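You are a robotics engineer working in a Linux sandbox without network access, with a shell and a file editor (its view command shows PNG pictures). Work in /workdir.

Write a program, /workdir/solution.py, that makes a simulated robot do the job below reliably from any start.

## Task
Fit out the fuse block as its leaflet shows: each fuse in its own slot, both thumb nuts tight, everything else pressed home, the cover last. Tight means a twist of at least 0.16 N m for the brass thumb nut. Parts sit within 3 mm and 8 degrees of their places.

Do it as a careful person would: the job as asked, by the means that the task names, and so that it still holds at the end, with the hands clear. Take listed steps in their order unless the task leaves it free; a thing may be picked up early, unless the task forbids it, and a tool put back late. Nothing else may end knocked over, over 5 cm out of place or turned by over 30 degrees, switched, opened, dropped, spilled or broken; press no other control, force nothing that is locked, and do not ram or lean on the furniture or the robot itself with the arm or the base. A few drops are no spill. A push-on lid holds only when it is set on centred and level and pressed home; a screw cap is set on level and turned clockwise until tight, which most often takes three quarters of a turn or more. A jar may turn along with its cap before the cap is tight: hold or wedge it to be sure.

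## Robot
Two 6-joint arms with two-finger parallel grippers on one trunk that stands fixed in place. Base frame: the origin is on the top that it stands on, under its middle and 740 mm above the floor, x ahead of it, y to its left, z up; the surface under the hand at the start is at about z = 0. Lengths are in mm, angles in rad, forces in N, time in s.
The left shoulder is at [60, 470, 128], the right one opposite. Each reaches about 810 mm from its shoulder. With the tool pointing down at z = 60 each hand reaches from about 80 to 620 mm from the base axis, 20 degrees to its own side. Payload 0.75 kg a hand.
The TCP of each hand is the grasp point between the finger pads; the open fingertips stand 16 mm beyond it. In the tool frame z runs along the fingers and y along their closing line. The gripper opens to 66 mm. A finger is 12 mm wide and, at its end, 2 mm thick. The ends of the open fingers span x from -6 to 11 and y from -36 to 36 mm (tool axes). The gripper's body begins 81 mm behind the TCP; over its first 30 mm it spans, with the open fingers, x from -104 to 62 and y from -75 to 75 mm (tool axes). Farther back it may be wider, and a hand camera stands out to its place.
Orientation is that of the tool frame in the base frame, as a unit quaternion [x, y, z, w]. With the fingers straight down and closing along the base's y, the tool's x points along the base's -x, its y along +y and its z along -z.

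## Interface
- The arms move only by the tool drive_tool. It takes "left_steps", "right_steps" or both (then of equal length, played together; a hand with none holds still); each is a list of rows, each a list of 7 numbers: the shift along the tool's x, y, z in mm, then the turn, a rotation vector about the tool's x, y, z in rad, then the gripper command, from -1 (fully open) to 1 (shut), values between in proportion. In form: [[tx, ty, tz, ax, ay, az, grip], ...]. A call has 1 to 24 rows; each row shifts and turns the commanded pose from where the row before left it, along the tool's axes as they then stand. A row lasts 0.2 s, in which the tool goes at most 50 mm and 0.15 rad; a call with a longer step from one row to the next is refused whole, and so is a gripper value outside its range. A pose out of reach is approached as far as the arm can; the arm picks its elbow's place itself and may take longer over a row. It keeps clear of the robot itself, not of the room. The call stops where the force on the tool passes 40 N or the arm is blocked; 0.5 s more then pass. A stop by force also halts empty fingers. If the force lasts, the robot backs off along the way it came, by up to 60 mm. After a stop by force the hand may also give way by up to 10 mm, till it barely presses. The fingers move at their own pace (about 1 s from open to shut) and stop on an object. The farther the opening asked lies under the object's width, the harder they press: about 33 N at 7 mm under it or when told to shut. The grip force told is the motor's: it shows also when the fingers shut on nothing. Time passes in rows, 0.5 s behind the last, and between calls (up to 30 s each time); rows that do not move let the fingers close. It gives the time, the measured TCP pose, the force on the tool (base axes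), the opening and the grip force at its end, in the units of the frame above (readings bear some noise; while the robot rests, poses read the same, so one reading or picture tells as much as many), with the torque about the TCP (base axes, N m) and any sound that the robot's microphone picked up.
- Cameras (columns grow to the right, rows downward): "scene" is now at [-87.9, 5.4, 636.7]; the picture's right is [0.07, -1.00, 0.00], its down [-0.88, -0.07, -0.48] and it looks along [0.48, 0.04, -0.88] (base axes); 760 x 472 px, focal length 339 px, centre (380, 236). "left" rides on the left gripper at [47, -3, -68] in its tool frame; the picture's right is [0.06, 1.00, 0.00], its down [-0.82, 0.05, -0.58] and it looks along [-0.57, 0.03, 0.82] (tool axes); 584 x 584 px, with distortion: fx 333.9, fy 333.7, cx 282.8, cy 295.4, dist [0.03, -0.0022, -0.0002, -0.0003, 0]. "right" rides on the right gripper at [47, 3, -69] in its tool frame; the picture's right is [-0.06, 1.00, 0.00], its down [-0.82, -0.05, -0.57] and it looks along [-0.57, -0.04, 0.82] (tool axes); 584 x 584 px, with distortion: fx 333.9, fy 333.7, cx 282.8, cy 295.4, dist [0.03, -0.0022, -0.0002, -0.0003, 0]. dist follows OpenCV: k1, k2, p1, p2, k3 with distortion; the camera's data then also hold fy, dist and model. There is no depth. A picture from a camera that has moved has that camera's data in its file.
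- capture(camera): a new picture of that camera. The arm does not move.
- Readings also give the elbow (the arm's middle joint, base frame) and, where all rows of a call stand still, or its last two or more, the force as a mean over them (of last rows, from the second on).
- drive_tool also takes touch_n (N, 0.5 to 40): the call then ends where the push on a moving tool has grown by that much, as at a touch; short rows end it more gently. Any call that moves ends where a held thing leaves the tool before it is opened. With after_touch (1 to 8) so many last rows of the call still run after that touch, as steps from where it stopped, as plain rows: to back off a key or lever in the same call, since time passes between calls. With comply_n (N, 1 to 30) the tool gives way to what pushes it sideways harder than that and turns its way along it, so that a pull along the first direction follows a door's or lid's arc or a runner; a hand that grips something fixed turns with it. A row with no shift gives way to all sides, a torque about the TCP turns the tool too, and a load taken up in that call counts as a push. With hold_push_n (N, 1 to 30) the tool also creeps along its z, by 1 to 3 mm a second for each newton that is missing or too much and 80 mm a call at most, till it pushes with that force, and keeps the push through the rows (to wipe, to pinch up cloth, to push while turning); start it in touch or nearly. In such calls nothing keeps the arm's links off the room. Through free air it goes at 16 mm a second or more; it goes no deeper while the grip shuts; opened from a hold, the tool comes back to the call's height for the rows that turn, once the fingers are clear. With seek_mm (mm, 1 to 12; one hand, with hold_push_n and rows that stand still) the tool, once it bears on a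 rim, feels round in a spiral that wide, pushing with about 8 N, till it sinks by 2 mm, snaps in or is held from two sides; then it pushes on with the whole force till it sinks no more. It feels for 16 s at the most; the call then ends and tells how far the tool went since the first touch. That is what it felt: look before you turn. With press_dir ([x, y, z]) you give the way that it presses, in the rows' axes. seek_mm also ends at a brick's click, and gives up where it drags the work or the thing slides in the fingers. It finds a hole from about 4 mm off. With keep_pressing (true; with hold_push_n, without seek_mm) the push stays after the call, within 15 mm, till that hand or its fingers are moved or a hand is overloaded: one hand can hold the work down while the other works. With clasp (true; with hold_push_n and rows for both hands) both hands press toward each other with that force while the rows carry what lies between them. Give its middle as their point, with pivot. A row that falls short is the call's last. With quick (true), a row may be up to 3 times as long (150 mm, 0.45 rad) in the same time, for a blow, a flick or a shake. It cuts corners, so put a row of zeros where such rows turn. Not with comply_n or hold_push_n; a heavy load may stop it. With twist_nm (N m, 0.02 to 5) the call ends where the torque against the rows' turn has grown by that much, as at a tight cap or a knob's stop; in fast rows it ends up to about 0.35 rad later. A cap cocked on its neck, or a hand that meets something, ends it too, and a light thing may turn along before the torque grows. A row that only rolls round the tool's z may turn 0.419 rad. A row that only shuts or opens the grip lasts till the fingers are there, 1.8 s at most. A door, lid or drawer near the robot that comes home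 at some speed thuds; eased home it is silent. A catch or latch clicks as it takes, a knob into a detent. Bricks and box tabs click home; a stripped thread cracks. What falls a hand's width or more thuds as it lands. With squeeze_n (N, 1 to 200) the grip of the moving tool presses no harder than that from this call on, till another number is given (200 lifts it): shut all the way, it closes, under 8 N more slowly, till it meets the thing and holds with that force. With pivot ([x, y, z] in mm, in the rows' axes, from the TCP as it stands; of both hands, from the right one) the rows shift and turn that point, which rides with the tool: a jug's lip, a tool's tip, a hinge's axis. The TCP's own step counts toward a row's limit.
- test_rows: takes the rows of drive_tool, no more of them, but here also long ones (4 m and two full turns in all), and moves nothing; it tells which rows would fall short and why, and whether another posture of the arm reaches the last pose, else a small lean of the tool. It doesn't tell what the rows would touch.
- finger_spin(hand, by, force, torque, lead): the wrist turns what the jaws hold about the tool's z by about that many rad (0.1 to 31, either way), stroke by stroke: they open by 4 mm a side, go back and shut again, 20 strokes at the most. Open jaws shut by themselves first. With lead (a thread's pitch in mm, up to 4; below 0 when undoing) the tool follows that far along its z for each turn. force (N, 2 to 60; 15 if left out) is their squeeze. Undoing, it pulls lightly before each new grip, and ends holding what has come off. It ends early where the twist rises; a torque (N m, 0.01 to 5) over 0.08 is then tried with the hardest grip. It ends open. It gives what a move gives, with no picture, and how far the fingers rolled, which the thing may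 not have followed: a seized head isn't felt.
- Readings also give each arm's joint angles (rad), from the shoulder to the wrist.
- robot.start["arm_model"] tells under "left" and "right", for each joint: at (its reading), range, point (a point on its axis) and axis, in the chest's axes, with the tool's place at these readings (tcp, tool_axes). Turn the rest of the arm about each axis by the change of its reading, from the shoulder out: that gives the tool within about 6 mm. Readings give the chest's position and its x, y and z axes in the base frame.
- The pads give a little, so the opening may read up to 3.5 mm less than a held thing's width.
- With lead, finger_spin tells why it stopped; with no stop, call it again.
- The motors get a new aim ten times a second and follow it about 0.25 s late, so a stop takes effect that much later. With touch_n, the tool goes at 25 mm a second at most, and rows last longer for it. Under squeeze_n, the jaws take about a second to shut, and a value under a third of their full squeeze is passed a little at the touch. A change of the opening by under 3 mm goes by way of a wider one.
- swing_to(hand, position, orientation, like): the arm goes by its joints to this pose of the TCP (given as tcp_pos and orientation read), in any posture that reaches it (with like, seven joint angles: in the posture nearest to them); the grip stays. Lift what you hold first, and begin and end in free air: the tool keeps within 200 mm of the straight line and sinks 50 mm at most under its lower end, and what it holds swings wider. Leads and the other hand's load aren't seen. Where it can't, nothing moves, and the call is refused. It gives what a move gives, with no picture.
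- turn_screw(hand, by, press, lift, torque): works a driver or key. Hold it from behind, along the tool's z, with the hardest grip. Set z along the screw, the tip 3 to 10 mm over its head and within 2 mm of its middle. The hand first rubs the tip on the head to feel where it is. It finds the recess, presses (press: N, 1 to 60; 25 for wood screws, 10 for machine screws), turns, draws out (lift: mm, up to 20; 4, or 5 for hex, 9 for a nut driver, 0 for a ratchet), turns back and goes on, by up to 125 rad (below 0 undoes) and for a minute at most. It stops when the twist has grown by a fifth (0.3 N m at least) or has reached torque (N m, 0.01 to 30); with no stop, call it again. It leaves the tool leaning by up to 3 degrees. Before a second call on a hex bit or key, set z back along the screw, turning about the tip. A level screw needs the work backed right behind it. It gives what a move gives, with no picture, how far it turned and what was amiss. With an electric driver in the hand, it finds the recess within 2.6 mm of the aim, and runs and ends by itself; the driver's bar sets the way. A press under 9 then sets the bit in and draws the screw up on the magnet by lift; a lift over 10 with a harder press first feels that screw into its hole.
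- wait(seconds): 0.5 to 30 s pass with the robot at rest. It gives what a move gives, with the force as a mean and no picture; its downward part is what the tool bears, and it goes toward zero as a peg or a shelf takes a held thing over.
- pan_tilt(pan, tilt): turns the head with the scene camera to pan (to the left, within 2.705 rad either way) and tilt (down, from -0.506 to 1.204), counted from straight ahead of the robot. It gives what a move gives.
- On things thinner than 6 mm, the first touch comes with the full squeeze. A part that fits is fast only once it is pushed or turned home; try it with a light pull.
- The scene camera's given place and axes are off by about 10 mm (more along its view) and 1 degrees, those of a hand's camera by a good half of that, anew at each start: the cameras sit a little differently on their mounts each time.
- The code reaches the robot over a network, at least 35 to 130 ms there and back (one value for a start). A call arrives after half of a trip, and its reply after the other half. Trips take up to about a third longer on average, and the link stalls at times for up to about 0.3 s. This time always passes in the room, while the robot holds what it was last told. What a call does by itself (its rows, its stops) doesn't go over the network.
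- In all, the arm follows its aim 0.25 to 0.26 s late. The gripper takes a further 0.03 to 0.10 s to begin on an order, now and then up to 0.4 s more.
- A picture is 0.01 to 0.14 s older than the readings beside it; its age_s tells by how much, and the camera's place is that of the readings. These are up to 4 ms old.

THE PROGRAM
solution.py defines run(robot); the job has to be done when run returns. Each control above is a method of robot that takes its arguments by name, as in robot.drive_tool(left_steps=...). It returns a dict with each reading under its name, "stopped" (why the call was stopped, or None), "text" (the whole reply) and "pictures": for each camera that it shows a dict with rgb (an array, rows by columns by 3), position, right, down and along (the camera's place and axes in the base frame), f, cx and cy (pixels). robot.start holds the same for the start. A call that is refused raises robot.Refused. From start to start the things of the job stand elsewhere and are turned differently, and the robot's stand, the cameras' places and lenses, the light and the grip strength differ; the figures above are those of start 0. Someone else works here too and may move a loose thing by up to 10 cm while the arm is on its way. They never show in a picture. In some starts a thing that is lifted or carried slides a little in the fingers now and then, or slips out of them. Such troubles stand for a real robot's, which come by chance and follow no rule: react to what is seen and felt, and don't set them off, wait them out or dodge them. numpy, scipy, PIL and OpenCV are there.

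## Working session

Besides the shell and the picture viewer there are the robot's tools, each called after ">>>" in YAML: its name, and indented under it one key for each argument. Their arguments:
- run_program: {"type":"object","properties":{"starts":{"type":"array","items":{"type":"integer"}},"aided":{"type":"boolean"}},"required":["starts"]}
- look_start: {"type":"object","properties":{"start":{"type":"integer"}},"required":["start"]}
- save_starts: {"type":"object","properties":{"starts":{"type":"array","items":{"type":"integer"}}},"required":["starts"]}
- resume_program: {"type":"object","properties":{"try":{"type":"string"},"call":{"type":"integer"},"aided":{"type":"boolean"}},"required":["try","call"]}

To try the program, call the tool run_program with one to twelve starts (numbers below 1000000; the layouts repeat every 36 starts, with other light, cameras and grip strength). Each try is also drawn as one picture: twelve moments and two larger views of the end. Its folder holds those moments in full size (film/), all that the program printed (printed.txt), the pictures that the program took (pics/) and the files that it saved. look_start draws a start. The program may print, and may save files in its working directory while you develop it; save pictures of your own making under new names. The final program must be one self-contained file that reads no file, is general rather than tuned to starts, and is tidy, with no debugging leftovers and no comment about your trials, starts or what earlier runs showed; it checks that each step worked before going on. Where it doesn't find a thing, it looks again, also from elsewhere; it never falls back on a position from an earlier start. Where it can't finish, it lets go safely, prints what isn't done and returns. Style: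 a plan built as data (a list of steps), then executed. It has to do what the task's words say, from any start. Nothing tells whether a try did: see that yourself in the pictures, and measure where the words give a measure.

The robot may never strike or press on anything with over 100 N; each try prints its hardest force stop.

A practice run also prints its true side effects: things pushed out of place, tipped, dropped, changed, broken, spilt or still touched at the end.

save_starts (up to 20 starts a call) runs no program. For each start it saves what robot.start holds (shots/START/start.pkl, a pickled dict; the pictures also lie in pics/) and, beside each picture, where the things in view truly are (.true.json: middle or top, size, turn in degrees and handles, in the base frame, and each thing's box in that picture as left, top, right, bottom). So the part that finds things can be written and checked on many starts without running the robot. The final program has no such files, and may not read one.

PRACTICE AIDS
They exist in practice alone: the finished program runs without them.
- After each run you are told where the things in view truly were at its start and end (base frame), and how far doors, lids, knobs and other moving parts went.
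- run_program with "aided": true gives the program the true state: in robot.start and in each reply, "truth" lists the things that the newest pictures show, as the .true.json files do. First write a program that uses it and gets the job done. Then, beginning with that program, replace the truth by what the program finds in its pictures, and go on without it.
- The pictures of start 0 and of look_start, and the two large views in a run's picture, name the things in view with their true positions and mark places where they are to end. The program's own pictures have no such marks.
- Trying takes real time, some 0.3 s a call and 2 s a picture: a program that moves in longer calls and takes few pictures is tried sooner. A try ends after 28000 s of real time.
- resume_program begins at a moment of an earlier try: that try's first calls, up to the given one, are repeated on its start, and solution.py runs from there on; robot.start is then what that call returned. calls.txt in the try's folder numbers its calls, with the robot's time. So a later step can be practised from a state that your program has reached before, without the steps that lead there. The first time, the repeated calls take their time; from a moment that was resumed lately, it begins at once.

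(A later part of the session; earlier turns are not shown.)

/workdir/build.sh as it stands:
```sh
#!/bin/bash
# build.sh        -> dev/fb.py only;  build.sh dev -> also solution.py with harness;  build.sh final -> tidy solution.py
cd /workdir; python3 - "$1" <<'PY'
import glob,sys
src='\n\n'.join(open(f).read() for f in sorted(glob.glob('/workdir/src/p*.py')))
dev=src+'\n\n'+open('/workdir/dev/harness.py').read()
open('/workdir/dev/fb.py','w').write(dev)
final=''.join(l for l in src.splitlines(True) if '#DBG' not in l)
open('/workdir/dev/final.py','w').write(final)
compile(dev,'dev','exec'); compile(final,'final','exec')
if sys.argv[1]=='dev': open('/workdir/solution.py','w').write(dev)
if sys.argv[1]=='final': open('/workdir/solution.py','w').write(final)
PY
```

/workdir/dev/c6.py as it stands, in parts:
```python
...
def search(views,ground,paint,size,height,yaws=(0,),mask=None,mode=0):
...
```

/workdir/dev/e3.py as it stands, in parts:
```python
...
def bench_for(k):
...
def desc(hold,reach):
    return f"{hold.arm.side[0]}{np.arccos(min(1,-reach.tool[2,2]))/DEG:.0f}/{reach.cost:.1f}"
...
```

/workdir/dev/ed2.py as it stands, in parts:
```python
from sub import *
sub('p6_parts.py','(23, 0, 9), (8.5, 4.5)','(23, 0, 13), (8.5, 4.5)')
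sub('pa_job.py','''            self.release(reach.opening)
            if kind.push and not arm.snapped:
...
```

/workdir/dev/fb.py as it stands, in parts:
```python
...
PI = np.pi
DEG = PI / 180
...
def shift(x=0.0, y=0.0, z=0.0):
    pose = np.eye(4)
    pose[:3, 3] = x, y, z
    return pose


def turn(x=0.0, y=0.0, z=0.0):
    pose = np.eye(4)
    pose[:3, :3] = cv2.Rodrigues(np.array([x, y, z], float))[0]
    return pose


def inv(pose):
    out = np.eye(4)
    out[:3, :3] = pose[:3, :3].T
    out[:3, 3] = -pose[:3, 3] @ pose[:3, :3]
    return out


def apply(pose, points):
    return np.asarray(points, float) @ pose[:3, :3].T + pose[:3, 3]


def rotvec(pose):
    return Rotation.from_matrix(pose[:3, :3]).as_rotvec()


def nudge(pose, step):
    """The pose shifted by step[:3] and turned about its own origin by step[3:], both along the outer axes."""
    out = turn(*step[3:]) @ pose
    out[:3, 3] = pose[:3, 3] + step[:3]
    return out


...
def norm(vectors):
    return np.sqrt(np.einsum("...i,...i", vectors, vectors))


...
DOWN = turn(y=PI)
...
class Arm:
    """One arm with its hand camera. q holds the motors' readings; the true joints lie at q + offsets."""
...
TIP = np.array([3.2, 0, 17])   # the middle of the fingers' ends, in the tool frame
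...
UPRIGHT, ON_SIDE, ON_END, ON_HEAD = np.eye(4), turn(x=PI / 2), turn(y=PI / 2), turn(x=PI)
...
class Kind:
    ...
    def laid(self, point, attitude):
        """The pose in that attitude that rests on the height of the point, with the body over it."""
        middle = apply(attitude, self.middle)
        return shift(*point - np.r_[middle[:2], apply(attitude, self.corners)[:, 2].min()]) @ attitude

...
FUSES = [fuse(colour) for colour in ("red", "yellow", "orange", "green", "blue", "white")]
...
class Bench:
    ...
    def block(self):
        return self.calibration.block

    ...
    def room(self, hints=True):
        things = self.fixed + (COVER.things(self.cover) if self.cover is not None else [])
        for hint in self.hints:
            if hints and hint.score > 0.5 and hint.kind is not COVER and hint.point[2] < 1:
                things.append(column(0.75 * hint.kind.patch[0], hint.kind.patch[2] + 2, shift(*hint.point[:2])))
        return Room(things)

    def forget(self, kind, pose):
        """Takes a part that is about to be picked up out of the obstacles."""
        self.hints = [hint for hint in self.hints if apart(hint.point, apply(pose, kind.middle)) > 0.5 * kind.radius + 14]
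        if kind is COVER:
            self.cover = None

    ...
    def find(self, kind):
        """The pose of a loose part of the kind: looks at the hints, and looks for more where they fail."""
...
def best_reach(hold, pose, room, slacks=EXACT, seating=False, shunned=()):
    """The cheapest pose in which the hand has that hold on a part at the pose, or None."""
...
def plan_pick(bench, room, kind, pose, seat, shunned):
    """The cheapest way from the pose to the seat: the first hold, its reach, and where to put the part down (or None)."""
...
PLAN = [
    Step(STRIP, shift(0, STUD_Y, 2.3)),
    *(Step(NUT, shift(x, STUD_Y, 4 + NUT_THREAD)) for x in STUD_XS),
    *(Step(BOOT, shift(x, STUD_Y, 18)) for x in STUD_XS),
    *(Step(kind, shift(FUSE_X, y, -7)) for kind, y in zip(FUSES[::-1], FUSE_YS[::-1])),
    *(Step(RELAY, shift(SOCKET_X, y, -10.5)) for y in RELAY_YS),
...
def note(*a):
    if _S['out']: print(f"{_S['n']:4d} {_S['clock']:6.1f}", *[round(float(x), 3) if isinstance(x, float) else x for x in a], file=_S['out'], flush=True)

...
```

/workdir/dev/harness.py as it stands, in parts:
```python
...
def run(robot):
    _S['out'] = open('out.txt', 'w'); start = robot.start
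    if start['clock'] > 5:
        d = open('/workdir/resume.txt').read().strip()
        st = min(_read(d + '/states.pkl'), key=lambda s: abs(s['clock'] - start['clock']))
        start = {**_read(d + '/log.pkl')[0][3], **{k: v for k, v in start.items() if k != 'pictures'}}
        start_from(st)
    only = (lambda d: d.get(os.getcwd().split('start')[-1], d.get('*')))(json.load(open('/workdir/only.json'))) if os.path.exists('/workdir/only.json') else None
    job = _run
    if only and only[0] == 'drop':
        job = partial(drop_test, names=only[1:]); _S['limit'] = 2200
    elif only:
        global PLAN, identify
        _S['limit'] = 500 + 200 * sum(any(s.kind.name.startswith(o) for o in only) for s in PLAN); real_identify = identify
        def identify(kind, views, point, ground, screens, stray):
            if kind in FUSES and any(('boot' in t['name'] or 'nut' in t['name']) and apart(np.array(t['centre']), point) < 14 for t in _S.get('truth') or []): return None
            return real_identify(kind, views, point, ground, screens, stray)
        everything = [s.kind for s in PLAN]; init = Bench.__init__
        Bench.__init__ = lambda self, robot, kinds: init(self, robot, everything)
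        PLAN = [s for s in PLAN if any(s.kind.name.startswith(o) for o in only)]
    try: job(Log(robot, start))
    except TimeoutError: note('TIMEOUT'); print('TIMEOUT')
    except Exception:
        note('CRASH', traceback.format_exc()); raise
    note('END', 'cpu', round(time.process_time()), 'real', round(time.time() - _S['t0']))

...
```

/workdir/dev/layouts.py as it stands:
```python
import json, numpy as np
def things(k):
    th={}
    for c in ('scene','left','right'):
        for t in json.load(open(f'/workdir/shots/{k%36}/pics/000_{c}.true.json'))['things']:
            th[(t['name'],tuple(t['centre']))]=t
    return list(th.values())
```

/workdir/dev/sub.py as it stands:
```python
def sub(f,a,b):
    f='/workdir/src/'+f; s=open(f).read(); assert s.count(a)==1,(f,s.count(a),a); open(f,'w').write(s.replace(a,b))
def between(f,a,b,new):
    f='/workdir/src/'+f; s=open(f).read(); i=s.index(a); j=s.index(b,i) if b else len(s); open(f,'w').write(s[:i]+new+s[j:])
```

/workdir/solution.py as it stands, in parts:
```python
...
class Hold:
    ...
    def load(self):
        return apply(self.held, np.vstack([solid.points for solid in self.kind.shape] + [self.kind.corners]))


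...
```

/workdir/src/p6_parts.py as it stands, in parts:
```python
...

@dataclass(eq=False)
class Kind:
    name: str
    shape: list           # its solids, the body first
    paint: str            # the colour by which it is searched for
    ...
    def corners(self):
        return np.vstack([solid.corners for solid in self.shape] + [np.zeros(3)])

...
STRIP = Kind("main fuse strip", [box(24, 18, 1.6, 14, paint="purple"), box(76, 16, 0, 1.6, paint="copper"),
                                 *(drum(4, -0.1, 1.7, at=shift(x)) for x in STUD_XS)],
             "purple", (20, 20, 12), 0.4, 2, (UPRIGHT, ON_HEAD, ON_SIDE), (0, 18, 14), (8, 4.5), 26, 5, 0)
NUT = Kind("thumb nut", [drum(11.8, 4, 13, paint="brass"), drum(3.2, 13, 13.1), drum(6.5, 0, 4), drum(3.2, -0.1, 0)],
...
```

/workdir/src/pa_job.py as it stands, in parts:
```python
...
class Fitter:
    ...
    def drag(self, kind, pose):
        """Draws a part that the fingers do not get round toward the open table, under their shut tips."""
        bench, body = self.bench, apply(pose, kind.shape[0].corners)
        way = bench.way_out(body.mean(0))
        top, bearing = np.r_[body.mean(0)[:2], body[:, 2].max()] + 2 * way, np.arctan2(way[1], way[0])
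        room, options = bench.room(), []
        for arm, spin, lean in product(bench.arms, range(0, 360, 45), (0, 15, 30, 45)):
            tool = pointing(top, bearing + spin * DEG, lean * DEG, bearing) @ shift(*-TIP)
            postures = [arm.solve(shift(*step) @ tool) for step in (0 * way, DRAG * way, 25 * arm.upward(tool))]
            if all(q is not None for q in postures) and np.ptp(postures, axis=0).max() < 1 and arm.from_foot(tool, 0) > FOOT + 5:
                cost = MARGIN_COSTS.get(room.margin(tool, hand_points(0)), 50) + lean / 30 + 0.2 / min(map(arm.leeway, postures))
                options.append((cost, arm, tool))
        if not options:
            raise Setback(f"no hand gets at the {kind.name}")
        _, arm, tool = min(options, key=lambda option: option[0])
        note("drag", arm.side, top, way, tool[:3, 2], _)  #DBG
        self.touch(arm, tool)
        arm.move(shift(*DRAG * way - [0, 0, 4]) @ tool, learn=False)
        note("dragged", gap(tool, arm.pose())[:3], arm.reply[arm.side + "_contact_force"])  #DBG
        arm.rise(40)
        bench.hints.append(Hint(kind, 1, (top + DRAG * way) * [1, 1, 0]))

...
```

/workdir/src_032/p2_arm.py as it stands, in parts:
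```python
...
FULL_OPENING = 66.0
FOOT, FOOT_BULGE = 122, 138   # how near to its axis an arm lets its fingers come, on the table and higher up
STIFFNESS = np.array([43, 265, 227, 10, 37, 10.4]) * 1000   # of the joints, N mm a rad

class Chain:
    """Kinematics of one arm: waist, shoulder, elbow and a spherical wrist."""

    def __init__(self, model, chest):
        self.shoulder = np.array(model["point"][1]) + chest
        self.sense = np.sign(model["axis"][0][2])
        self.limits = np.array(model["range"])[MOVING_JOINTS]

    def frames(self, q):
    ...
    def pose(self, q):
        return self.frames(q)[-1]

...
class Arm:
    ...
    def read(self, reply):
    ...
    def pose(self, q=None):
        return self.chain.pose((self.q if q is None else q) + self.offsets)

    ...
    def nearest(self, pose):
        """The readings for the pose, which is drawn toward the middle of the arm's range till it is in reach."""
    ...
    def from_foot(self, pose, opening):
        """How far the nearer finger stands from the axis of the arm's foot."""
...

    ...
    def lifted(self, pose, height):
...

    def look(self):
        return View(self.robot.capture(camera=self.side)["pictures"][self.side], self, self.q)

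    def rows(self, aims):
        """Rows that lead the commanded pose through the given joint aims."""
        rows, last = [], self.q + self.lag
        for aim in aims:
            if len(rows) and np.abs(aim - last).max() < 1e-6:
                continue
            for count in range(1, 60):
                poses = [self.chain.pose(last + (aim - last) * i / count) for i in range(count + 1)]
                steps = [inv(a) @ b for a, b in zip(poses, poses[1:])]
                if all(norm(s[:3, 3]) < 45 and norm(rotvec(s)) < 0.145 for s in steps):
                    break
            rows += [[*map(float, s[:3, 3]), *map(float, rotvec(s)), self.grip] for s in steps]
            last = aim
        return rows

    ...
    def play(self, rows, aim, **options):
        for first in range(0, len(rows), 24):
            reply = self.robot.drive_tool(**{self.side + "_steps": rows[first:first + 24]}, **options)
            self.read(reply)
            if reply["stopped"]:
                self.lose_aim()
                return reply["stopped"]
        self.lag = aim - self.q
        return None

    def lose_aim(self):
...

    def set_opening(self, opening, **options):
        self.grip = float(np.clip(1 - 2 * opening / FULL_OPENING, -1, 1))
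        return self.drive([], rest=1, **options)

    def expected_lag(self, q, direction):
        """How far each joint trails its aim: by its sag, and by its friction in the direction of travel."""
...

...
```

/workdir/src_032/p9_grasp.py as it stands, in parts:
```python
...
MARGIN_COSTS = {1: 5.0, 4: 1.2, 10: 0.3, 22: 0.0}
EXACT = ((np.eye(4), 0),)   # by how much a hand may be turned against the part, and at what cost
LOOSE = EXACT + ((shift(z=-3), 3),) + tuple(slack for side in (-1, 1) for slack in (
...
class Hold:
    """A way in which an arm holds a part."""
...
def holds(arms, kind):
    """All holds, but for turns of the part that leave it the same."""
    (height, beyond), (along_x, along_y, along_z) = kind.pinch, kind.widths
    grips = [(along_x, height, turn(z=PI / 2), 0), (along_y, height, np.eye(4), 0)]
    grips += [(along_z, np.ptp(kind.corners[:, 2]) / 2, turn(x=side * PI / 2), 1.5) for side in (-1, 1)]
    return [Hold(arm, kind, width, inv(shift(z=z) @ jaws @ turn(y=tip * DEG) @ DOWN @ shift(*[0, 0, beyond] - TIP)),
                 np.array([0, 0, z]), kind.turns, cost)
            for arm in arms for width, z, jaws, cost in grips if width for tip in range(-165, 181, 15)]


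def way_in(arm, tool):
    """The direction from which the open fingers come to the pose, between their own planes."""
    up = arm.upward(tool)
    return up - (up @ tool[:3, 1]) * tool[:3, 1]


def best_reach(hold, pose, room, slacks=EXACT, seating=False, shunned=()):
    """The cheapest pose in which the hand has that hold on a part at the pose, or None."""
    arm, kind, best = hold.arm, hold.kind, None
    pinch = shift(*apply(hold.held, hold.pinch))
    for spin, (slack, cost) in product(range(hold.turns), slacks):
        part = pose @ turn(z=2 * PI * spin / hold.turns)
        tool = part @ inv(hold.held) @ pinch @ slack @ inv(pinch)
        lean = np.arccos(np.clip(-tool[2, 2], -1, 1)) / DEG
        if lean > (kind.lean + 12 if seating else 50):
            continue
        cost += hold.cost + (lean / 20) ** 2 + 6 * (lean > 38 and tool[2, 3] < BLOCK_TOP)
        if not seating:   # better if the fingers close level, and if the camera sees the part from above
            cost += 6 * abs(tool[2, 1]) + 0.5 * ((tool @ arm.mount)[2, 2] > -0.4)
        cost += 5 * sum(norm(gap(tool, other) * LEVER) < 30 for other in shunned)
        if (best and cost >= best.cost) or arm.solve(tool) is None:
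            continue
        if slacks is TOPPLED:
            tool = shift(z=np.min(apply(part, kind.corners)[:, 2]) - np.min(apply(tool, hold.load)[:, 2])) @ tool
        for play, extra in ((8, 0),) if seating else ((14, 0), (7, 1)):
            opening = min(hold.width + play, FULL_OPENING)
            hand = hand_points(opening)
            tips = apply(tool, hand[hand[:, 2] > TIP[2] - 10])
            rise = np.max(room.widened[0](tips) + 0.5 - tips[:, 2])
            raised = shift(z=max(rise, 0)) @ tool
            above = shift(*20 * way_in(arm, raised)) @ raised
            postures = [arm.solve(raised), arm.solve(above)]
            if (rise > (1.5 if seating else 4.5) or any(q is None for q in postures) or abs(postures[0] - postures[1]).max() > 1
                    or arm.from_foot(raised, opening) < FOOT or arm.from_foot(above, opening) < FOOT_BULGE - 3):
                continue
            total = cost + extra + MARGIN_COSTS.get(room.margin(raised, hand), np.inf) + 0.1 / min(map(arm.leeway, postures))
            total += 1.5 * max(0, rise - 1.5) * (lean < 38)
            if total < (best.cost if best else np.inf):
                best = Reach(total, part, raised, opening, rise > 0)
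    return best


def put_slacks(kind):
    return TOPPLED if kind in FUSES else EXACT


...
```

```bash
cd /workdir/dev; cat > t3.py <<'E'
import pickle,re,collections
for d in ('029','030'):
    try: res=pickle.load(open(f'/workdir/runs/{d}_start66/res.pkl','rb'))
    except Exception as e: print(e); continue
    print(d,len(res),res[0][:-1])
    tab=collections.defaultdict(list)
    for r in res:
        t=r[-1]
        m=re.search(r'row 3: .*?short by ([\d.]+)',t or '')
        v='  -' if t is None else (' ok' if 'fall short' not in t else ('%3d'%float(m.group(1)) if m else ' ??'))
        tab[(r[0],r[1])+tuple(r[3:-1])].append(v)
    print(sorted({r[2] for r in res}))
    for k,v in tab.items():
        if any(x!='  -' for x in v): print(k,' '.join(v))
E
python3 t3.py | head -70; tail -25 ../runs/029_start66/solution.py | head -16
```

```text
029 180 (34, -110, 112, 30, 0)
[112, 122, 132, 142, 155]
(34, -110, 30, 0)  ??  ??  ok  ok  ok
(34, -110, 30, 90)  ??  ??  ??  ok  ok
(34, -110, 45, 0)  ??  ??  ok  ok  ok
(34, -110, 45, 90)  ??  ??  ??  ok  ok
(34, -90, 30, 0)  ??  ??  ok  ok  ok
(34, -90, 30, 90)  ??  ??  ??  ok  ok
(34, -90, 45, 0)  ??  ??  ok  ok  ok
(34, -90, 45, 90)  ??  ??  ??  ok  ok
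(34, -70, 30, 0)  ??  ??  ok  ok  ok
(34, -70, 30, 90)  ??  ??  ??  ok  ok
(34, -70, 45, 0)  ??  ??  ok  ok  ok
(34, -70, 45, 90)  ??  ??  ok  ok  ok
(34, -53, 30, 0)  ??  ??  ??  ok  ok
(34, -53, 30, 90)  ??  ??  ??  ok  ok
(34, -53, 45, 0)  ??  ??  ??  ok  ok
(34, -53, 45, 90)  ??  ??  ??  ok  ok
(34, -35, 30, 0)  ??  ??  ??  ok  ok
(34, -35, 30, 90)  ??  ??  ??  ??  ok
(34, -35, 45, 0)  ??  ??  ??  ok  ok
(34, -35, 45, 90)  ??  ??  ??  ??  ok
(34, -20, 30, 0)  ??  ??  ??  ok  ok
(34, -20, 30, 90)  ??  ??  ??  ??  ok
(34, -20, 45, 0)  ??  ??  ??  ok  ok
(34, -20, 45, 90)  ??  ??  ??  ??  ok
(34, 0, 30, 0)  ??  ??  ok  ok  ok
(34, 0, 30, 90)  ??  ??  ??  ok  ok
(34, 0, 45, 0)  ??  ??  ok  ok  ok
(34, 0, 45, 90)  ??  ??  ??  ok  ok
(34, 30, 30, 0)  ??  ??  ??  ok  ok
(34, 30, 30, 90)  ??  ??  ??  ??  ok
(34, 30, 45, 0)  ??  ??  ??  ok  ok
(34, 30, 45, 90)  ??  ??  ??  ??  ok
(10, -53, 30, 0)  ??  ??  ??  ok  ok
(10, -53, 30, 90)  ??  ??  ok  ok  ok
(10, -53, 45, 0)  ??  ??  ??  ok  ok
(10, -53, 45, 90)  ??  ??  ok  ok  ok
030 144 (30, -90, 105, 30, 0)
[105, 112, 119, 126, 133, 140]
(30, -90, 30, 0)  11   3  ok  ok  ok  ok
(30, -90, 45, 0)  10  ok  ok  ok  ok  ok
(30, -90, 55, 0)   8  ok  ok  ok  ok  ok
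(30, -90, 65, 0)  ok  ok  ok  ok  ok  ok
(30, -90, 45, 45)  18  12   5  ok  ok  ok
(30, -90, 45, 90)  23  16   9  ok  ok  ok
(30, -56, 30, 0)  15   9  ok  ok  ok  ok
(30, -56, 45, 0)  13   6  ok  ok  ok  ok
(30, -56, 55, 0)  11   4  ok  ok  ok  ok
(30, -56, 65, 0)   8  ok  ok  ok  ok  ok
(30, -56, 45, 45)  27  21  13   6  ok  ok
(30, -56, 45, 90)  27  20  13   6  ok  ok
(30, -35, 30, 0)  18  10   3  ok  ok  ok
(30, -35, 45, 0)  14   6  ok  ok  ok  ok
(30, -35, 55, 0)  10  ok  ok  ok  ok  ok
(30, -35, 65, 0)   8  ok  ok  ok  ok  ok
(30, -35, 45, 45)  31  23  17   9  ok  ok
(30, -35, 45, 90)  30  24  16  10  ok  ok
(30, -20, 30, 0)  17   9  ok  ok  ok  ok
(30, -20, 45, 0)  13   6  ok  ok  ok  ok
(30, -20, 55, 0)  10   4  ok  ok  ok  ok
(30, -20, 65, 0)   9  ok  ok  ok  ok  ok
(30, -20, 45, 45)  27  20  13   6  ok  ok
(30, -20, 45, 90)  29  23  17   9  ok  ok
        with suppress(Setback):
            bench.park(arm)

def run(robot):
    import pickle
    out=open('out.txt','w'); res=[]
    for side in ('left',):
        arm=Arm(robot,side); sh=arm.chain.shoulder; sg=np.sign(sh[1])
        arm.swing(arm.solve(mirrored(arm,300,330,200,0,0,0)))
        for opening in (34,10):
          arm.set_opening(opening)
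          for az in ((-110,-90,-70,-53,-35,-20,0,30) if opening==34 else (-53,)):
            for rad in (112,122,132,142,155):
              for lean,yaw in ((30,0),(30,90),(45,0),(45,90)):
                a=az*DEG*sg; p=np.r_[sh[:2]+rad*np.array([np.cos(a),np.sin(a)]),15]
                goal=pointing(p,a+yaw*DEG,lean*DEG,a)
```

```bash
cd /workdir; grep -c " drag " runs/03[123]_*/out.txt | grep -v ":0"; for f in $(grep -l " drag " runs/03[123]_*/out.txt); do echo $f; grep -E " drag |dragged|touch \[|ident" $f | grep -A4 -B1 " drag " | cut -c1-150 | head -14; done | head -90
```

```text
runs/032_start16/out.txt:1
runs/032_start2/out.txt:1
runs/032_start3/out.txt:2
runs/032_start99/out.txt:1
runs/033_start10/out.txt:11
runs/033_start11/out.txt:21
runs/033_start138/out.txt:1
runs/033_start9/out.txt:24
runs/032_start16/out.txt
 255  541.0   ident 3 91 true ([574.0, -549.0, 9.0], 90)
 255  541.0 drag right [ 572.53 -549.3    18.28] [1. 0. 0.] [-0.  0. -1.] 0.546
 260  564.3 touch [ 1.57 -0.31  0.24] [0.5, -0.6, 9.7]
 261  567.1 dragged [44.89  0.35 -3.72] [-6.1, 1.6, 0.1]
 327  717.5   ident 1 88 true ([575.0, -549.0, 9.0], 90)
 332  725.9   ident 3 None true ([575.0, -549.0, 9.0], 90)
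runs/032_start2/out.txt
 426  959.3   ident 4 86 true None
 426  959.3 drag right [ 291.93 -171.26   47.53] [-0.01 -1.    0.  ] [ 0.  0. -1.] 0.311
 432  976.3 touch [-1.02 -0.45 -3.83] [0.4, -0.3, 0.5]
 433  979.0 dragged [ -1.33 -45.8   -4.54] [1.3, 2.2, -0.6]
 438  986.5   ident 2 0 true None
 442  996.7   ident 4 43 true None
runs/032_start3/out.txt
 283  657.5   ident 4 0 true None
 283  657.5 drag right [201.06 -62.07  58.97] [ 0.05 -1.    0.  ] [ 0.  0. -1.] 0.233
 287  670.9 touch [-1.03 -0.15 -1.92] [-0.2, 0.3, 1.3]
 288  673.6 dragged [  1.62 -43.37  -1.32] [1.0, 2.4, -0.3]
 297  689.9   ident 2 None true None
 301  700.5   ident 2 0 true None
--
 601 1476.9   ident 4 91 true ([15.0, -83.0, 12.0], 90)
 601 1476.9 drag right [ 14.11 -86.79  23.63] [ 0.16 -0.99  0.  ] [-0.04  0.26 -0.97] 1.02
 609 1496.6 touch [-0.12 -1.27 -2.44] [0.8, -0.2, 3.9]
 610 1499.3 dragged [  6.52 -45.48  -2.28] [-0.4, 1.7, -0.9]
 623 1538.1   ident 2 95 true ([16.0, -88.0, 11.0], 90)
 627 1549.0   ident 4 91 true ([16.0, -88.0, 11.0], 90)
runs/032_start99/out.txt
 137  326.0   ident 4 0 true ([361.0, 11.0, 18.0], 0)
 137  326.0 drag left [367.53   4.03  27.45] [ 1.   -0.02  0.  ] [ 0.  0. -1.] 2.029
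 142  345.4 touch [ 0.35 -1.11  0.17] [-1.5, 1.5, 7.8]
 143  348.1 dragged [43.79 -1.54 -4.03] [-3.3, 3.9, -0.5]
 148  358.2   ident 2 90 true ([395.0, 6.0, 3.0], 90)
 152  372.0   ident 4 90 true ([395.0, 6.0, 3.0], 90)
runs/033_start10/out.txt
 305  810.7   ident 4 180 true ([208.0, -206.0, 8.0], 178)
 305  810.7 drag right [ 212.33 -205.76   12.4 ] [-0.72 -0.69  0.  ] [ 0.  0. -1.] 0.712
 311  841.3 touch [1.89 2.09 1.2 ] [-0.3, -2.1, 16.8]
 312  844.3 dragged [-26.91 -26.1    1.8 ] [3.8, 3.7, 8.5]
 317  851.8   ident 2 174 true ([182.0, -230.0, 8.0], 178)
 322  872.3   ident 4 173 true ([182.0, -230.0, 8.0], 178)
 322  872.3 drag right [ 185.38 -230.49   15.69] [-0.64 -0.77  0.  ] [ 0.  0. -1.] 1.21
 327  900.2 touch [ 0.7  -0.08 -1.54] [0.4, -2.0, 11.4]
 328  903.1 dragged [-29.12 -34.55  -4.19] [1.1, 1.5, 0.3]
 333  910.5   ident 2 180 true ([171.0, -245.0, 7.0], 178)
 338  930.6   ident 4 180 true ([171.0, -245.0, 7.0], 178)
 338  930.6 drag right [ 176.69 -241.83   12.4 ] [0.31 0.95 0.  ] [ 0.  0. -1.] 0.765
 344  960.0 touch [ 0.02 -1.09  1.56] [-1.4, -6.2, 25.4]
 345  962.7 dragged [15.34 43.52  1.79] [-1.6, -7.4, 15.5]
runs/033_start11/out.txt
 255  614.4   ident 4 90 true ([380.0, -220.0, 9.0], 90)
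 255  614.4 drag right [ 374.26 -219.36   18.  ] [-0.83 -0.56  0.  ] [ 0.  0. -1.] 0.312
 261  644.3 touch [-0.98 -0.17  0.37] [-2.4, -1.9, 11.0]
 262  647.2 dragged [-33.78 -25.08   0.59] [2.6, 1.0, 4.1]
 267  655.2   ident 2 89 true ([349.0, -242.0, 9.0], 90)
 271  672.1   ident 4 90 true ([349.0, -242.0, 9.0], 90)
 271  672.1 drag right [ 346.74 -242.47   18.  ] [ 0.78 -0.62  0.  ] [ 0.  0. -1.] 0.295
 276  702.8 touch [-0.49  0.67  0.39] [-2.5, -1.6, 10.9]
 277  705.7 dragged [ 34.64 -27.37  -2.1 ] [-2.1, -0.7, -0.8]
 282  713.3   ident 2 90 true ([360.0, -247.0, 9.0], 90)
 286  728.9   ident 4 90 true ([360.0, -247.0, 9.0], 90)
 286  728.9 drag right [ 358.67 -246.55   18.  ] [ 0.85 -0.53  0.  ] [ 0.  0. -1.] 0.283
 290  758.3 touch [0.41 0.79 0.26] [-2.1, -1.4, 12.8]
 291  761.1 dragged [ 37.34 -18.77   0.6 ] [-2.9, -1.0, 3.7]
runs/033_start138/out.txt
 157  384.6   ident 4 90 true ([126.0, 370.0, 3.0], 90)
 157  384.6 drag left [131.64 374.25   5.8 ] [ 0.67 -0.74  0.  ] [-0.47  0.52 -0.71] 2.573
 163  400.9 touch [ 1.92 -2.89  0.33] [3.5, -3.6, 19.5]
 164  403.5 dragged [ 31.23 -34.35  -3.42] [-1.4, 1.6, -1.1]
 188  451.4   ident 2 90 true ([126.0, 371.0, 3.0], 90)
 193  464.6   ident 4 90 true ([126.0, 371.0, 3.0], 90)
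runs/033_start9/out.txt
  89  226.0   ident 4 90 true ([137.0, -110.0, 9.0], 90)
  89  226.0 drag right [ 136.87 -108.95   18.  ] [-0.94 -0.35  0.  ] [ 0.  0. -1.] 0.331
  93  259.5 touch [ 0.61  0.01 -0.84] [-2.0, -1.5, 10.2]
  94  262.5 dragged [-41.44 -14.95  -3.96] [1.1, 1.9, -0.4]
 103  282.5   ident 2 90 true ([131.0, -110.0, 9.0], 90)
 107  298.9   ident 4 90 true ([131.0, -110.0, 9.0], 90)
 107  298.9 drag right [ 131.69 -110.67   18.  ] [-0.52 -0.85  0.  ] [-0.  0. -1.] 0.387
 111  324.8 touch [ 0.54  0.74 -1.03] [-1.4, -1.4, 11.3]
 112  327.6 dragged [-21.77 -37.11  -3.9 ] [0.4, 2.1, -1.0]
 117  334.8   ident 2 90 true ([124.0, -124.0, 9.0], 90)
 121  348.5   ident 4 90 true ([124.0, -124.0, 9.0], 90)
 121  348.5 drag right [ 124.94 -121.5    18.  ] [-0.62  0.79  0.  ] [ 0.  0. -1.] 0.315
 126  382.0 touch [-0.15  1.66 -0.91] [-0.1, -2.0, 9.6]
 127  384.8 dragged [-27.98  36.06  -3.04] [-0.4, -2.8, -0.2]
```

```bash
cd /workdir; cat dev/dt.sh; for s in 9 11 12; do echo == $s; bash dev/dt.sh runs/033_start$s | cut -c1-170 | head -45; done
```

```text
for d in "$@"; do echo "== $d"; grep -E "HELD.*after|SETBACK|ident|GAVE|drag |STOP|TIMEOUT| put |CRASH" $d/out.txt | grep -v "ident . None true None" | sed 's/^ *\([0-9]*\) *[0-9.]* */\1 /; s/\.0\b//g; s/SETBACK dropped on purpose/DROP/; s/ident /i/; s/true (\[[^,]*,[^,]*, \([^]]*\)\], \([0-9]*\))/(z\1 t\2)/; s/put \(.\)[a-z]* .*/put\1/; s/true None/(-)/; s/SETBACK/!!/; s/STOP stopped in row.*limit at/F/; s/drag .*/drag/; s/after drop believed//' | cut -c1-48 | tr '\n' ';' | sed 's/;\([0-9]* HELD[^;]*\);/; \1\n/g' | cut -c1-${W:-700}; echo; done
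== 9
== runs/033_start9
49 i2 0 (z7 t0);52 !! the main fuse strip is not where it was se;61 i2 0 (z7 t0);65 i4 2 (z7 t0);79 DROP;85 i2 90 (z9 t90);89 i4 90 (z9 t90);89 drag;103 i2 90 (z9 t90);10

== 11
== runs/033_start11
49 i2 0 (z7 t0);63 DROP;73 i2 2 (z7 t0);77 i4 0 (z7 t0); 88 HELD stud boot  0 true 0
88 putr;99 i2 0 (z7 t0);112 DROP;122 i2 0 (z7 t0);127 i4 0 (z7 t0); 140 HELD thumb nut  1 true 1
140 putr;151 i2 0 (z22 t0);165 DROP;175 i2 90 (z15 t91);181 i4 92 (z15 t91);192 putr;200 i1 0 (z22 t0);205 i3 0 (z22 t0); 216 HELD flasher  0 true 1
216 putr;227 i2 0 (z7 t0);241 DROP;251 i2 90 (z9 t90);255 i4 90 (z9 t90);255 drag;267 i2 89 (z9 t90);271 i4 90 (z9 t90);271 drag;282 i2 90 (z9 t90);286 i4 90 (z9 t90);286

== 12
== runs/033_start12
49 i2 0 (z22 t0);63 DROP;69 i2 90 (z15 t91);73 i4 90 (z15 t91);82 putl;91 i1 0 (z22 t0);95 i3 0 (z22 t0); 107 HELD flasher  0 true 0
107 putl;119 i2 0 (z7 t0);133 DROP;143 i2 3 (z7 t0);147 i4 0 (z7 t0); 157 HELD stud boot  2 true 1
157 putr;168 i2 0 (z7 t0);182 DROP;188 i2 0 (z7 t0);192 i4 0 (z7 t0); 204 HELD main fuse strip  0 true 1
204 putr;215 i2 0 (z7 t0);231 DROP;241 i2 0 (z7 t0);245 i4 0 (z7 t0); 256 HELD thumb nut  1 true 1
256 putr;268 i2 90 (z3 t90);278 putl;285 i1 90 (z43 t90);299 DROP;304 i2 90 (z43 t90);308 i4 90 (z43 t90); 319 HELD yellow fuse  90 true 89
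319 putl;
```

```bash
cd /workdir; cp -r src src_033; cd dev; cat > ed1.py <<'E'
from sub import sub, between
sub('p2_arm.py','FOOT, FOOT_BULGE = 122, 138   # how near to its axis an arm lets its fingers come, on the table and higher up',
 'FOOT, FOOT_BULGE = 108, 138   # an arm lets its fingers come to within this of its own axis: at best, and in any pose')
sub('p2_arm.py','''    def look(self):''','''    def admits(self, poses, opening):
        """Whether the arm's guard against meeting its own foot lets the open fingers go through the poses."""
        inward = (self.chain.shoulder - poses[-1][:3, 3]) * [1, 1, 0]
        poses = [shift(*1.5 * inward / norm(inward)) @ pose for pose in poses]
        stops = [self.nearest(pose) for pose in (self.lifted(self.pose(), 80), self.lifted(poses[0], 100), *poses)]
        if any(q is None for q in stops):
            return False
        aims = [self.q + self.lag] + [q + self.expected_lag(q, np.sign(q - stops[-2])) for q in stops]
        path = [self.chain.pose(a + (b - a) * share) for a, b in zip(aims, aims[1:]) for share in (0, 0.25, 0.5, 0.75)]
        path.append(self.chain.pose(aims[-1]))
        rows = [row(inv(a) @ b, grip_for(opening)) for a, b in zip(path, path[1:])]
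        try:
            text = self.robot.test_rows(**{self.side + "_steps": rows})["text"]
            note("admits", poses[-1][:3, 3], poses[-1][:3, 2], opening, round(self.from_foot(poses[-1], opening)), text[:150])  #DBG
            return "fall short" not in text
        except self.robot.Refused:
            return False

    def look(self):''')
sub('p2_arm.py','''            rows += [[*map(float, s[:3, 3]), *map(float, rotvec(s)), self.grip] for s in steps]''',
'''            rows += [row(step, self.grip) for step in steps]''')
sub('p2_arm.py','''        self.grip = float(np.clip(1 - 2 * opening / FULL_OPENING, -1, 1))''','''        self.grip = grip_for(opening)''')
sub('p2_arm.py','''class Chain:''','''def row(step, grip):
    return [*map(float, step[:3, 3]), *map(float, rotvec(step)), grip]


def grip_for(opening):
    return float(np.clip(1 - 2 * opening / FULL_OPENING, -1, 1))


class Chain:''')
sub('p2_arm.py','''        for first in range(0, len(rows), 24):
            reply = self.robot.drive_tool(**{self.side + "_steps": rows[first:first + 24]}, **options)
            self.read(reply)
            if reply["stopped"]:
                self.lose_aim()
                return reply["stopped"]
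        self.lag = aim - self.q
        return None''','''        short = False
        for first in range(0, len(rows), 24):
            reply = self.robot.drive_tool(**{self.side + "_steps": rows[first:first + 24]}, **options)
            self.read(reply)
            short |= "out of reach" in reply["text"]
            if reply["stopped"]:
                self.lose_aim()
                return reply["stopped"]
        self.lag = aim - self.q
        if short:
            note("out of reach", reply["text"][reply["text"].find("out of reach"):][:170].split("\\n")[0])  #DBG
            self.lose_aim()
        return None''')
between('p9_grasp.py','EXACT = (','\n\n@dataclass(eq=False)\nclass Hold','''# Slacks: how a hand may be shifted or turned against a part in its own axes, and about the vertical, and at what cost.
EXACT = ((np.eye(4), 0, 0),)
LOOSE = EXACT + ((shift(z=-3), 0, 3),) + tuple(slack for side in (-1, 1) for slack in (
    (shift(x=side * 3), 0, 1.5), (turn(x=side * 15 * DEG), 0, 3), (np.eye(4), side * 20 * DEG, 3),
    (np.eye(4), side * 38 * DEG, 7), (shift(z=-3), side * 20 * DEG, 8), (shift(z=-3), side * 38 * DEG, 11)))
TOPPLED = EXACT + tuple((turn(y=side * angle * DEG), 0, cost) for side in (-1, 1) for angle, cost in ((35, 2.5), (60, 6)))
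''')
between('p9_grasp.py','    grips = [(along_x','\n\n\ndef way_in','''    grips = [(along_x, height, turn(z=PI / 2), 0, 180), (along_y, height, np.eye(4), 0, 180)]
    grips += [(along_z, np.ptp(kind.corners[:, 2]) / 2, turn(x=side * PI / 2), 1.5, 180) for side in (-1, 1)]
    if kind is STRIP:   # its plate lets the fingers at the ends of the body only from above
        grips[0] = along_x, height + 2.5, turn(z=PI / 2), 4, 45
    return [Hold(arm, kind, width, inv(shift(z=z) @ jaws @ turn(y=tip * DEG) @ DOWN @ shift(*[0, 0, beyond] - TIP)),
                 np.array([0, 0, z]), kind.turns, cost)
            for arm in arms for width, z, jaws, cost, most in grips if width
            for tip in range(-165, 181, 15) if abs(tip) <= most]''')
sub('p9_grasp.py','''    for spin, (slack, cost) in product(range(hold.turns), slacks):
        part = pose @ turn(z=2 * PI * spin / hold.turns)
        tool = part @ inv(hold.held) @ pinch @ slack @ inv(pinch)
''','''    for (slack, yaw, cost), spin in product(slacks, range(hold.turns)):
        part = pose @ turn(z=2 * PI * spin / hold.turns)
        tool = nudge(part @ inv(hold.held) @ pinch @ slack, [0, 0, 0, 0, 0, yaw]) @ inv(pinch)
''')
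sub('p9_grasp.py','''        for play, extra in ((8, 0),) if seating else ((14, 0), (7, 1)):
            opening = min(hold.width + play, FULL_OPENING)
''','''        across, along, _ = np.abs(apply(inv(tool) @ part, kind.corners)).T
        span = 2 * np.max(along[across < 22], initial=0) * (yaw != 0)
        for play, extra in ((8, 0),) if seating else ((14, 0), (7, 1)):
            opening = min(max(hold.width + play, span + 2 + play / 2), FULL_OPENING)
''')
sub('p9_grasp.py','''            if (rise > (1.5 if seating else 4.5) or any(q is None for q in postures) or abs(postures[0] - postures[1]).max() > 1
                    or arm.from_foot(raised, opening) < FOOT or arm.from_foot(above, opening) < FOOT_BULGE - 3):
                continue
''','''            from_foot = arm.from_foot(raised, opening)
            if (rise > (1.5 if seating else 4.5) or from_foot < FOOT or any(q is None for q in postures)
                    or abs(postures[0] - postures[1]).max() > 1):
                continue
''')
sub('p9_grasp.py','''            total += 1.5 * max(0, rise - 1.5) * (lean < 38)
            if total < (best.cost if best else np.inf):
''','''            total += 1.5 * max(0, rise - 1.5) * (lean < 38) + 0.1 * max(0, FOOT_BULGE - from_foot)
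            if total < (best.cost if best else np.inf) and (from_foot > FOOT_BULGE + 6 or arm.admits([above, raised], opening)):
''')
sub('p6_parts.py','(0, 18, 14), (8, 4.5)','(24, 18, 14), (8, 4.5)')
sub('pa_job.py','arm.from_foot(tool, 0) > FOOT + 5','arm.from_foot(tool, 0) > FOOT + 18')
E
cat sub.py; python3 ed1.py; cd ..; ./build.sh; sed -n 1,16p src/p9_grasp.py; cat dev/e5.py | head -40
```

```text
def sub(f,a,b):
    f='/workdir/src/'+f; s=open(f).read(); assert s.count(a)==1,(f,s.count(a),a); open(f,'w').write(s.replace(a,b))
def between(f,a,b,new):
    f='/workdir/src/'+f; s=open(f).read(); i=s.index(a); j=s.index(b,i) if b else len(s); open(f,'w').write(s[:i]+new+s[j:])
# ---------------------------------------------------------------- choosing how to hold a part

STAGE = (22, 47, 0)   # where a fuse is laid on the block, to be taken again at a slant
REGRASP = 3.0         # the cost of putting a part down and taking it again
MARGIN_COSTS = {1: 5.0, 4: 1.2, 10: 0.3, 22: 0.0}
# Slacks: how a hand may be shifted or turned against a part in its own axes, and about the vertical, and at what cost.
EXACT = ((np.eye(4), 0, 0),)
LOOSE = EXACT + ((shift(z=-3), 0, 3),) + tuple(slack for side in (-1, 1) for slack in (
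    (shift(x=side * 3), 0, 1.5), (turn(x=side * 15 * DEG), 0, 3), (np.eye(4), side * 20 * DEG, 3),
    (np.eye(4), side * 38 * DEG, 7), (shift(z=-3), side * 20 * DEG, 8), (shift(z=-3), side * 38 * DEG, 11)))
TOPPLED = EXACT + tuple((turn(y=side * angle * DEG), 0, cost) for side in (-1, 1) for angle, cost in ((35, 2.5), (60, 6)))


@dataclass(eq=False)
class Hold:
    """A way in which an arm holds a part."""
import os; os.environ['OMP_NUM_THREADS']=os.environ['OPENBLAS_NUM_THREADS']='1'
from e3 import *
for k in range(int(sys.argv[1]),36,2):
    b,parts=bench_for(k); foot=pickle.load(open('places.pkl','rb'))[k][1]; o=[]
    for kd,p,odd in parts:
        if p[0,3]<foot[0,3]-60: continue
        seat=b.block@next(s.seat for s in PLAN if s.kind is kd); hints=list(b.hints); cover=b.cover
        b.forget(kd,p); pl=plan_pick(b,b.room(),kd,p,seat,[]); b.hints=hints; b.cover=cover
        o.append(f"{kd.name[:3]}@{p[0,3]-foot[0,3]:.0f}:"+(desc(pl[0],pl[1])+('' if pl[2] is None else 'S') if pl else 'FAIL'))
    print(k,*o,[int(f) for _,f in b.free_spots()],flush=True)
```

```bash
cd /workdir/dev; cat e3.py | head -50
```

```text
from d1 import *
from layouts import things
import json, fb
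class R: pass
def bench_for(k):
    r=R(); r.start=pickle.load(open(f'/workdir/shots/{k}/start.pkl','rb'))
    b=Bench(r,[s.kind for s in PLAN]); parts=[]
    B,F=pickle.load(open('/workdir/dev/places.pkl','rb'))[k]
    b.calibration.block=B; b.fixed+=block_things(B)+leaflet_things(F)
    for t in things(k):
        c=np.array(t['centre'],float); n=t['name']
        if n=='fuse block' or 'block' in n: b.calibration.block=shift(c[0],c[1],40); b.fixed+=block_things(b.block)
        elif n=='xleaflet': b.fixed+=leaflet_things(shift(c[0],c[1])@turn(z=wrap(t['yaw']*DEG,PI/2))@shift(-96))
        elif n=='fuse rest': b.fixed.append(cuboid(*REST_SIZE,shift(c[0],c[1])))
        elif n in KIND:
            kd=KIND[n]; yaw=t['yaw']*DEG+(0 if kd is COVER else PI/2)
            p=kd.laid(np.r_[c[:2],0],turn(z=yaw)@kd.lies[0]); odd=kd in FUSES and (abs(c[2]-3)>0.6 or t['tilt']!=90)
            parts.append((kd,p,odd)); b.hints.append(Hint(kd,0.8,np.r_[c[:2],0]))
            if kd is COVER: b.cover=p
    return b,parts
def desc(hold,reach):
    return f"{hold.arm.side[0]}{np.arccos(min(1,-reach.tool[2,2]))/DEG:.0f}/{reach.cost:.1f}"
if __name__=='__main__':
  for k in map(int,sys.argv[1:]):
    b,parts=bench_for(k); o=[]; t0=time.time()
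    if b.block is None: print(k,'no block',[t['name'] for t in things(k)]); continue
    for st in PLAN:
        seat=b.block@st.seat; c=[p for p in parts if p[0] is st.kind]
        if c:
            kd,p,odd=c[0]; parts[:]=[x for x in parts if x is not c[0]]; s=kd.name[:3]+('?' if odd else '')+':'
            for _ in range(4):
                b.forget(kd,p)
                pl=plan_pick(b,b.room(),kd,p,seat,[])
                if not pl: s+='FAIL' if not odd else 'x'; break
                h,r,stage=pl; s+=desc(h,r)
                if stage is None: s+='>'+desc(h,best_reach(h,seat,b.room(),seating=True))[1:]; break
                s+='B' if stage[2,3]>30 else 'T'; p=stage
            o.append(s)
        b.fixed+=st.kind.things(seat@shift(z=-NUT_THREAD*(st.kind is NUT)))
    print(k,b.block[:2,3],*o,round(time.time()-t0),flush=True)
```

```bash
cd /workdir/dev; cat > t4.py <<'E'
import os; os.environ['OMP_NUM_THREADS']=os.environ['OPENBLAS_NUM_THREADS']='1'
from e3 import *
calls=[0]
def admits(self,poses,opening):
    calls[0]+=1
    return self.from_foot(poses[-1],opening)>122
fb.Arm.admits=admits
b,parts=bench_for(12)
def chain(kd,p):
    seat=b.block@next(s.seat for s in PLAN if s.kind is kd); s=''; t0=time.time(); calls[0]=0
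    for _ in range(4):
        b.forget(kd,p); pl=plan_pick(b,b.room(),kd,p,seat,[])
        if not pl: s+='FAIL'; break
        h,r,stage=pl; s+=desc(h,r)+f'w{h.width}o{r.opening:.0f}r{h.arm.from_foot(r.tool,r.opening):.0f}'
        if stage is None: s+='>'+desc(h,best_reach(h,seat,b.room(),seating=True))[1:]; break
        s+=' B ' if stage[2,3]>30 else ' T '; p=stage
    return s+f'  {time.time()-t0:.1f}s {calls[0]} calls'
for yaw in range(0,360,30):
    print(yaw,chain(FUSES[5],FUSES[5].laid(np.array([89,356,0.]),turn(z=yaw*DEG)@ON_SIDE)))
for yaw in range(0,180,45):
    print('strip side',yaw,chain(STRIP,STRIP.laid(np.array([380,-220,0.]),turn(z=yaw*DEG)@ON_SIDE)))
print('strip up',chain(STRIP,STRIP.laid(np.array([380,-220,0.]),UPRIGHT)))
print('strip head',chain(STRIP,STRIP.laid(np.array([380,-220,0.]),ON_HEAD)))
E
python3 t4.py 2>&1 | head -30
```

```text
0 l45/13.7w19o33r128>45/5.7  5.4s 15 calls
30 l45/13.7w19o33r128>45/5.7  5.8s 15 calls
60 l45/17.1w19o33r124>45/5.7  6.2s 47 calls
90 l30/10.0w20o34r124 B l45/5.3w19o33r426>45/5.7  12.7s 30 calls
120 l30/9.9w20o34r124 B l45/5.3w19o33r426>45/5.7  12.7s 34 calls
150 l30/13.1w20o34r123 B l45/5.3w19o33r426>45/5.7  12.4s 72 calls
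180 l30/8.6w19o33r123 B l45/5.3w19o33r426>45/5.7  12.2s 70 calls
210 l30/8.7w19o33r122 B l45/5.3w19o33r426>45/5.7  11.8s 78 calls
240 l30/13.0w20o34r123 B l45/5.3w19o33r426>45/5.7  11.8s 71 calls
270 l30/9.8w20o34r125 B l45/5.3w19o33r426>45/5.7  11.3s 38 calls
300 l30/10.0w20o34r123 B l45/5.3w19o33r426>45/5.7  9.9s 30 calls
330 l45/17.0w19o33r125>45/5.7  5.7s 46 calls
strip side 0 FAIL  0.3s 0 calls
strip side 45 FAIL  0.3s 0 calls
strip side 90 FAIL  0.3s 0 calls
strip side 135 FAIL  0.3s 0 calls
strip up FAIL  0.3s 0 calls
strip head FAIL  0.2s 0 calls
```

```bash
cd /workdir/dev; sed -i 's/range(0,360,30)/()/; s/\[380,-220,0.\]/b.free_spots()[0][0]*1./g' t4.py; python3 t4.py 2>&1 | head -30
```

```text
strip side 0 l45/16.7w24o38r434 T l0/0.1w18o32r441>0/0.5  4.5s 0 calls
strip side 45 r47/21.0w24o38r513 T r0/0.1w18o32r453>0/0.5  4.5s 0 calls
strip side 90 l0/1.6w14o28r425 T l45/15.5w24o38r423 T l0/0.1w18o32r441>0/0.5  8.5s 0 calls
strip side 135 l0/1.6w14o28r421 T l45/15.5w24o38r423 T l0/0.1w18o32r441>0/0.5  8.6s 0 calls
strip up l0/0.1w18o32r409>0/0.5  0.3s 0 calls
strip head FAIL  4.1s 0 calls
```

```bash
cd /workdir/dev; cat > ed2.py <<'E'
from sub import sub, between
sub('p9_grasp.py','''for angle, cost in ((35, 2.5), (60, 6)))
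''','''for angle, cost in ((35, 2.5), (60, 6)))
ROLLED = EXACT + tuple((turn(x=side * 42 * DEG), 0, 25) for side in (-1, 1))
''')
sub('p9_grasp.py','''        if slacks is TOPPLED:''','''        if slacks is TOPPLED or slacks is ROLLED:''')
sub('p9_grasp.py','''    return TOPPLED if kind in FUSES else EXACT''','''    return TOPPLED if kind in FUSES else ROLLED if kind is STRIP else EXACT''')
E
python3 ed2.py; ../build.sh; python3 t4.py 2>&1 | head -30
```

```text
strip side 0 l45/16.7w24o38r434 T l0/0.1w18o32r441>0/0.5  10.3s 0 calls
strip side 45 r47/21.0w24o38r513 T r0/0.1w18o32r453>0/0.5  10.3s 0 calls
strip side 90 l0/1.6w14o28r425 T l45/15.5w24o38r423 T l0/0.1w18o32r441>0/0.5  20.5s 0 calls
strip side 135 l0/1.6w14o28r421 T l45/15.5w24o38r423 T l0/0.1w18o32r441>0/0.5  19.8s 0 calls
strip up l0/0.1w18o32r409>0/0.5  0.3s 0 calls
strip head l15/0.7w18o32r411 T l45/15.5w24o38r423 T l0/0.1w18o32r441>0/0.5  19.9s 0 calls
```

```bash
cd /workdir; sed -i "s/_S\['limit'\] = 2200/_S['limit'] = 900/" dev/harness.py; cat > only.json <<'E'
{"9": ["drop","main","main","main"], "45": ["drop","main","main","main"], "46": ["drop","main","main","main"], "138": ["red"], "174": ["red"], "48": ["white"], "84": ["white"], "79": ["red"], "123": ["red"], "90": ["orange"]}
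E
./build.sh dev
```

```text
(no output)
```

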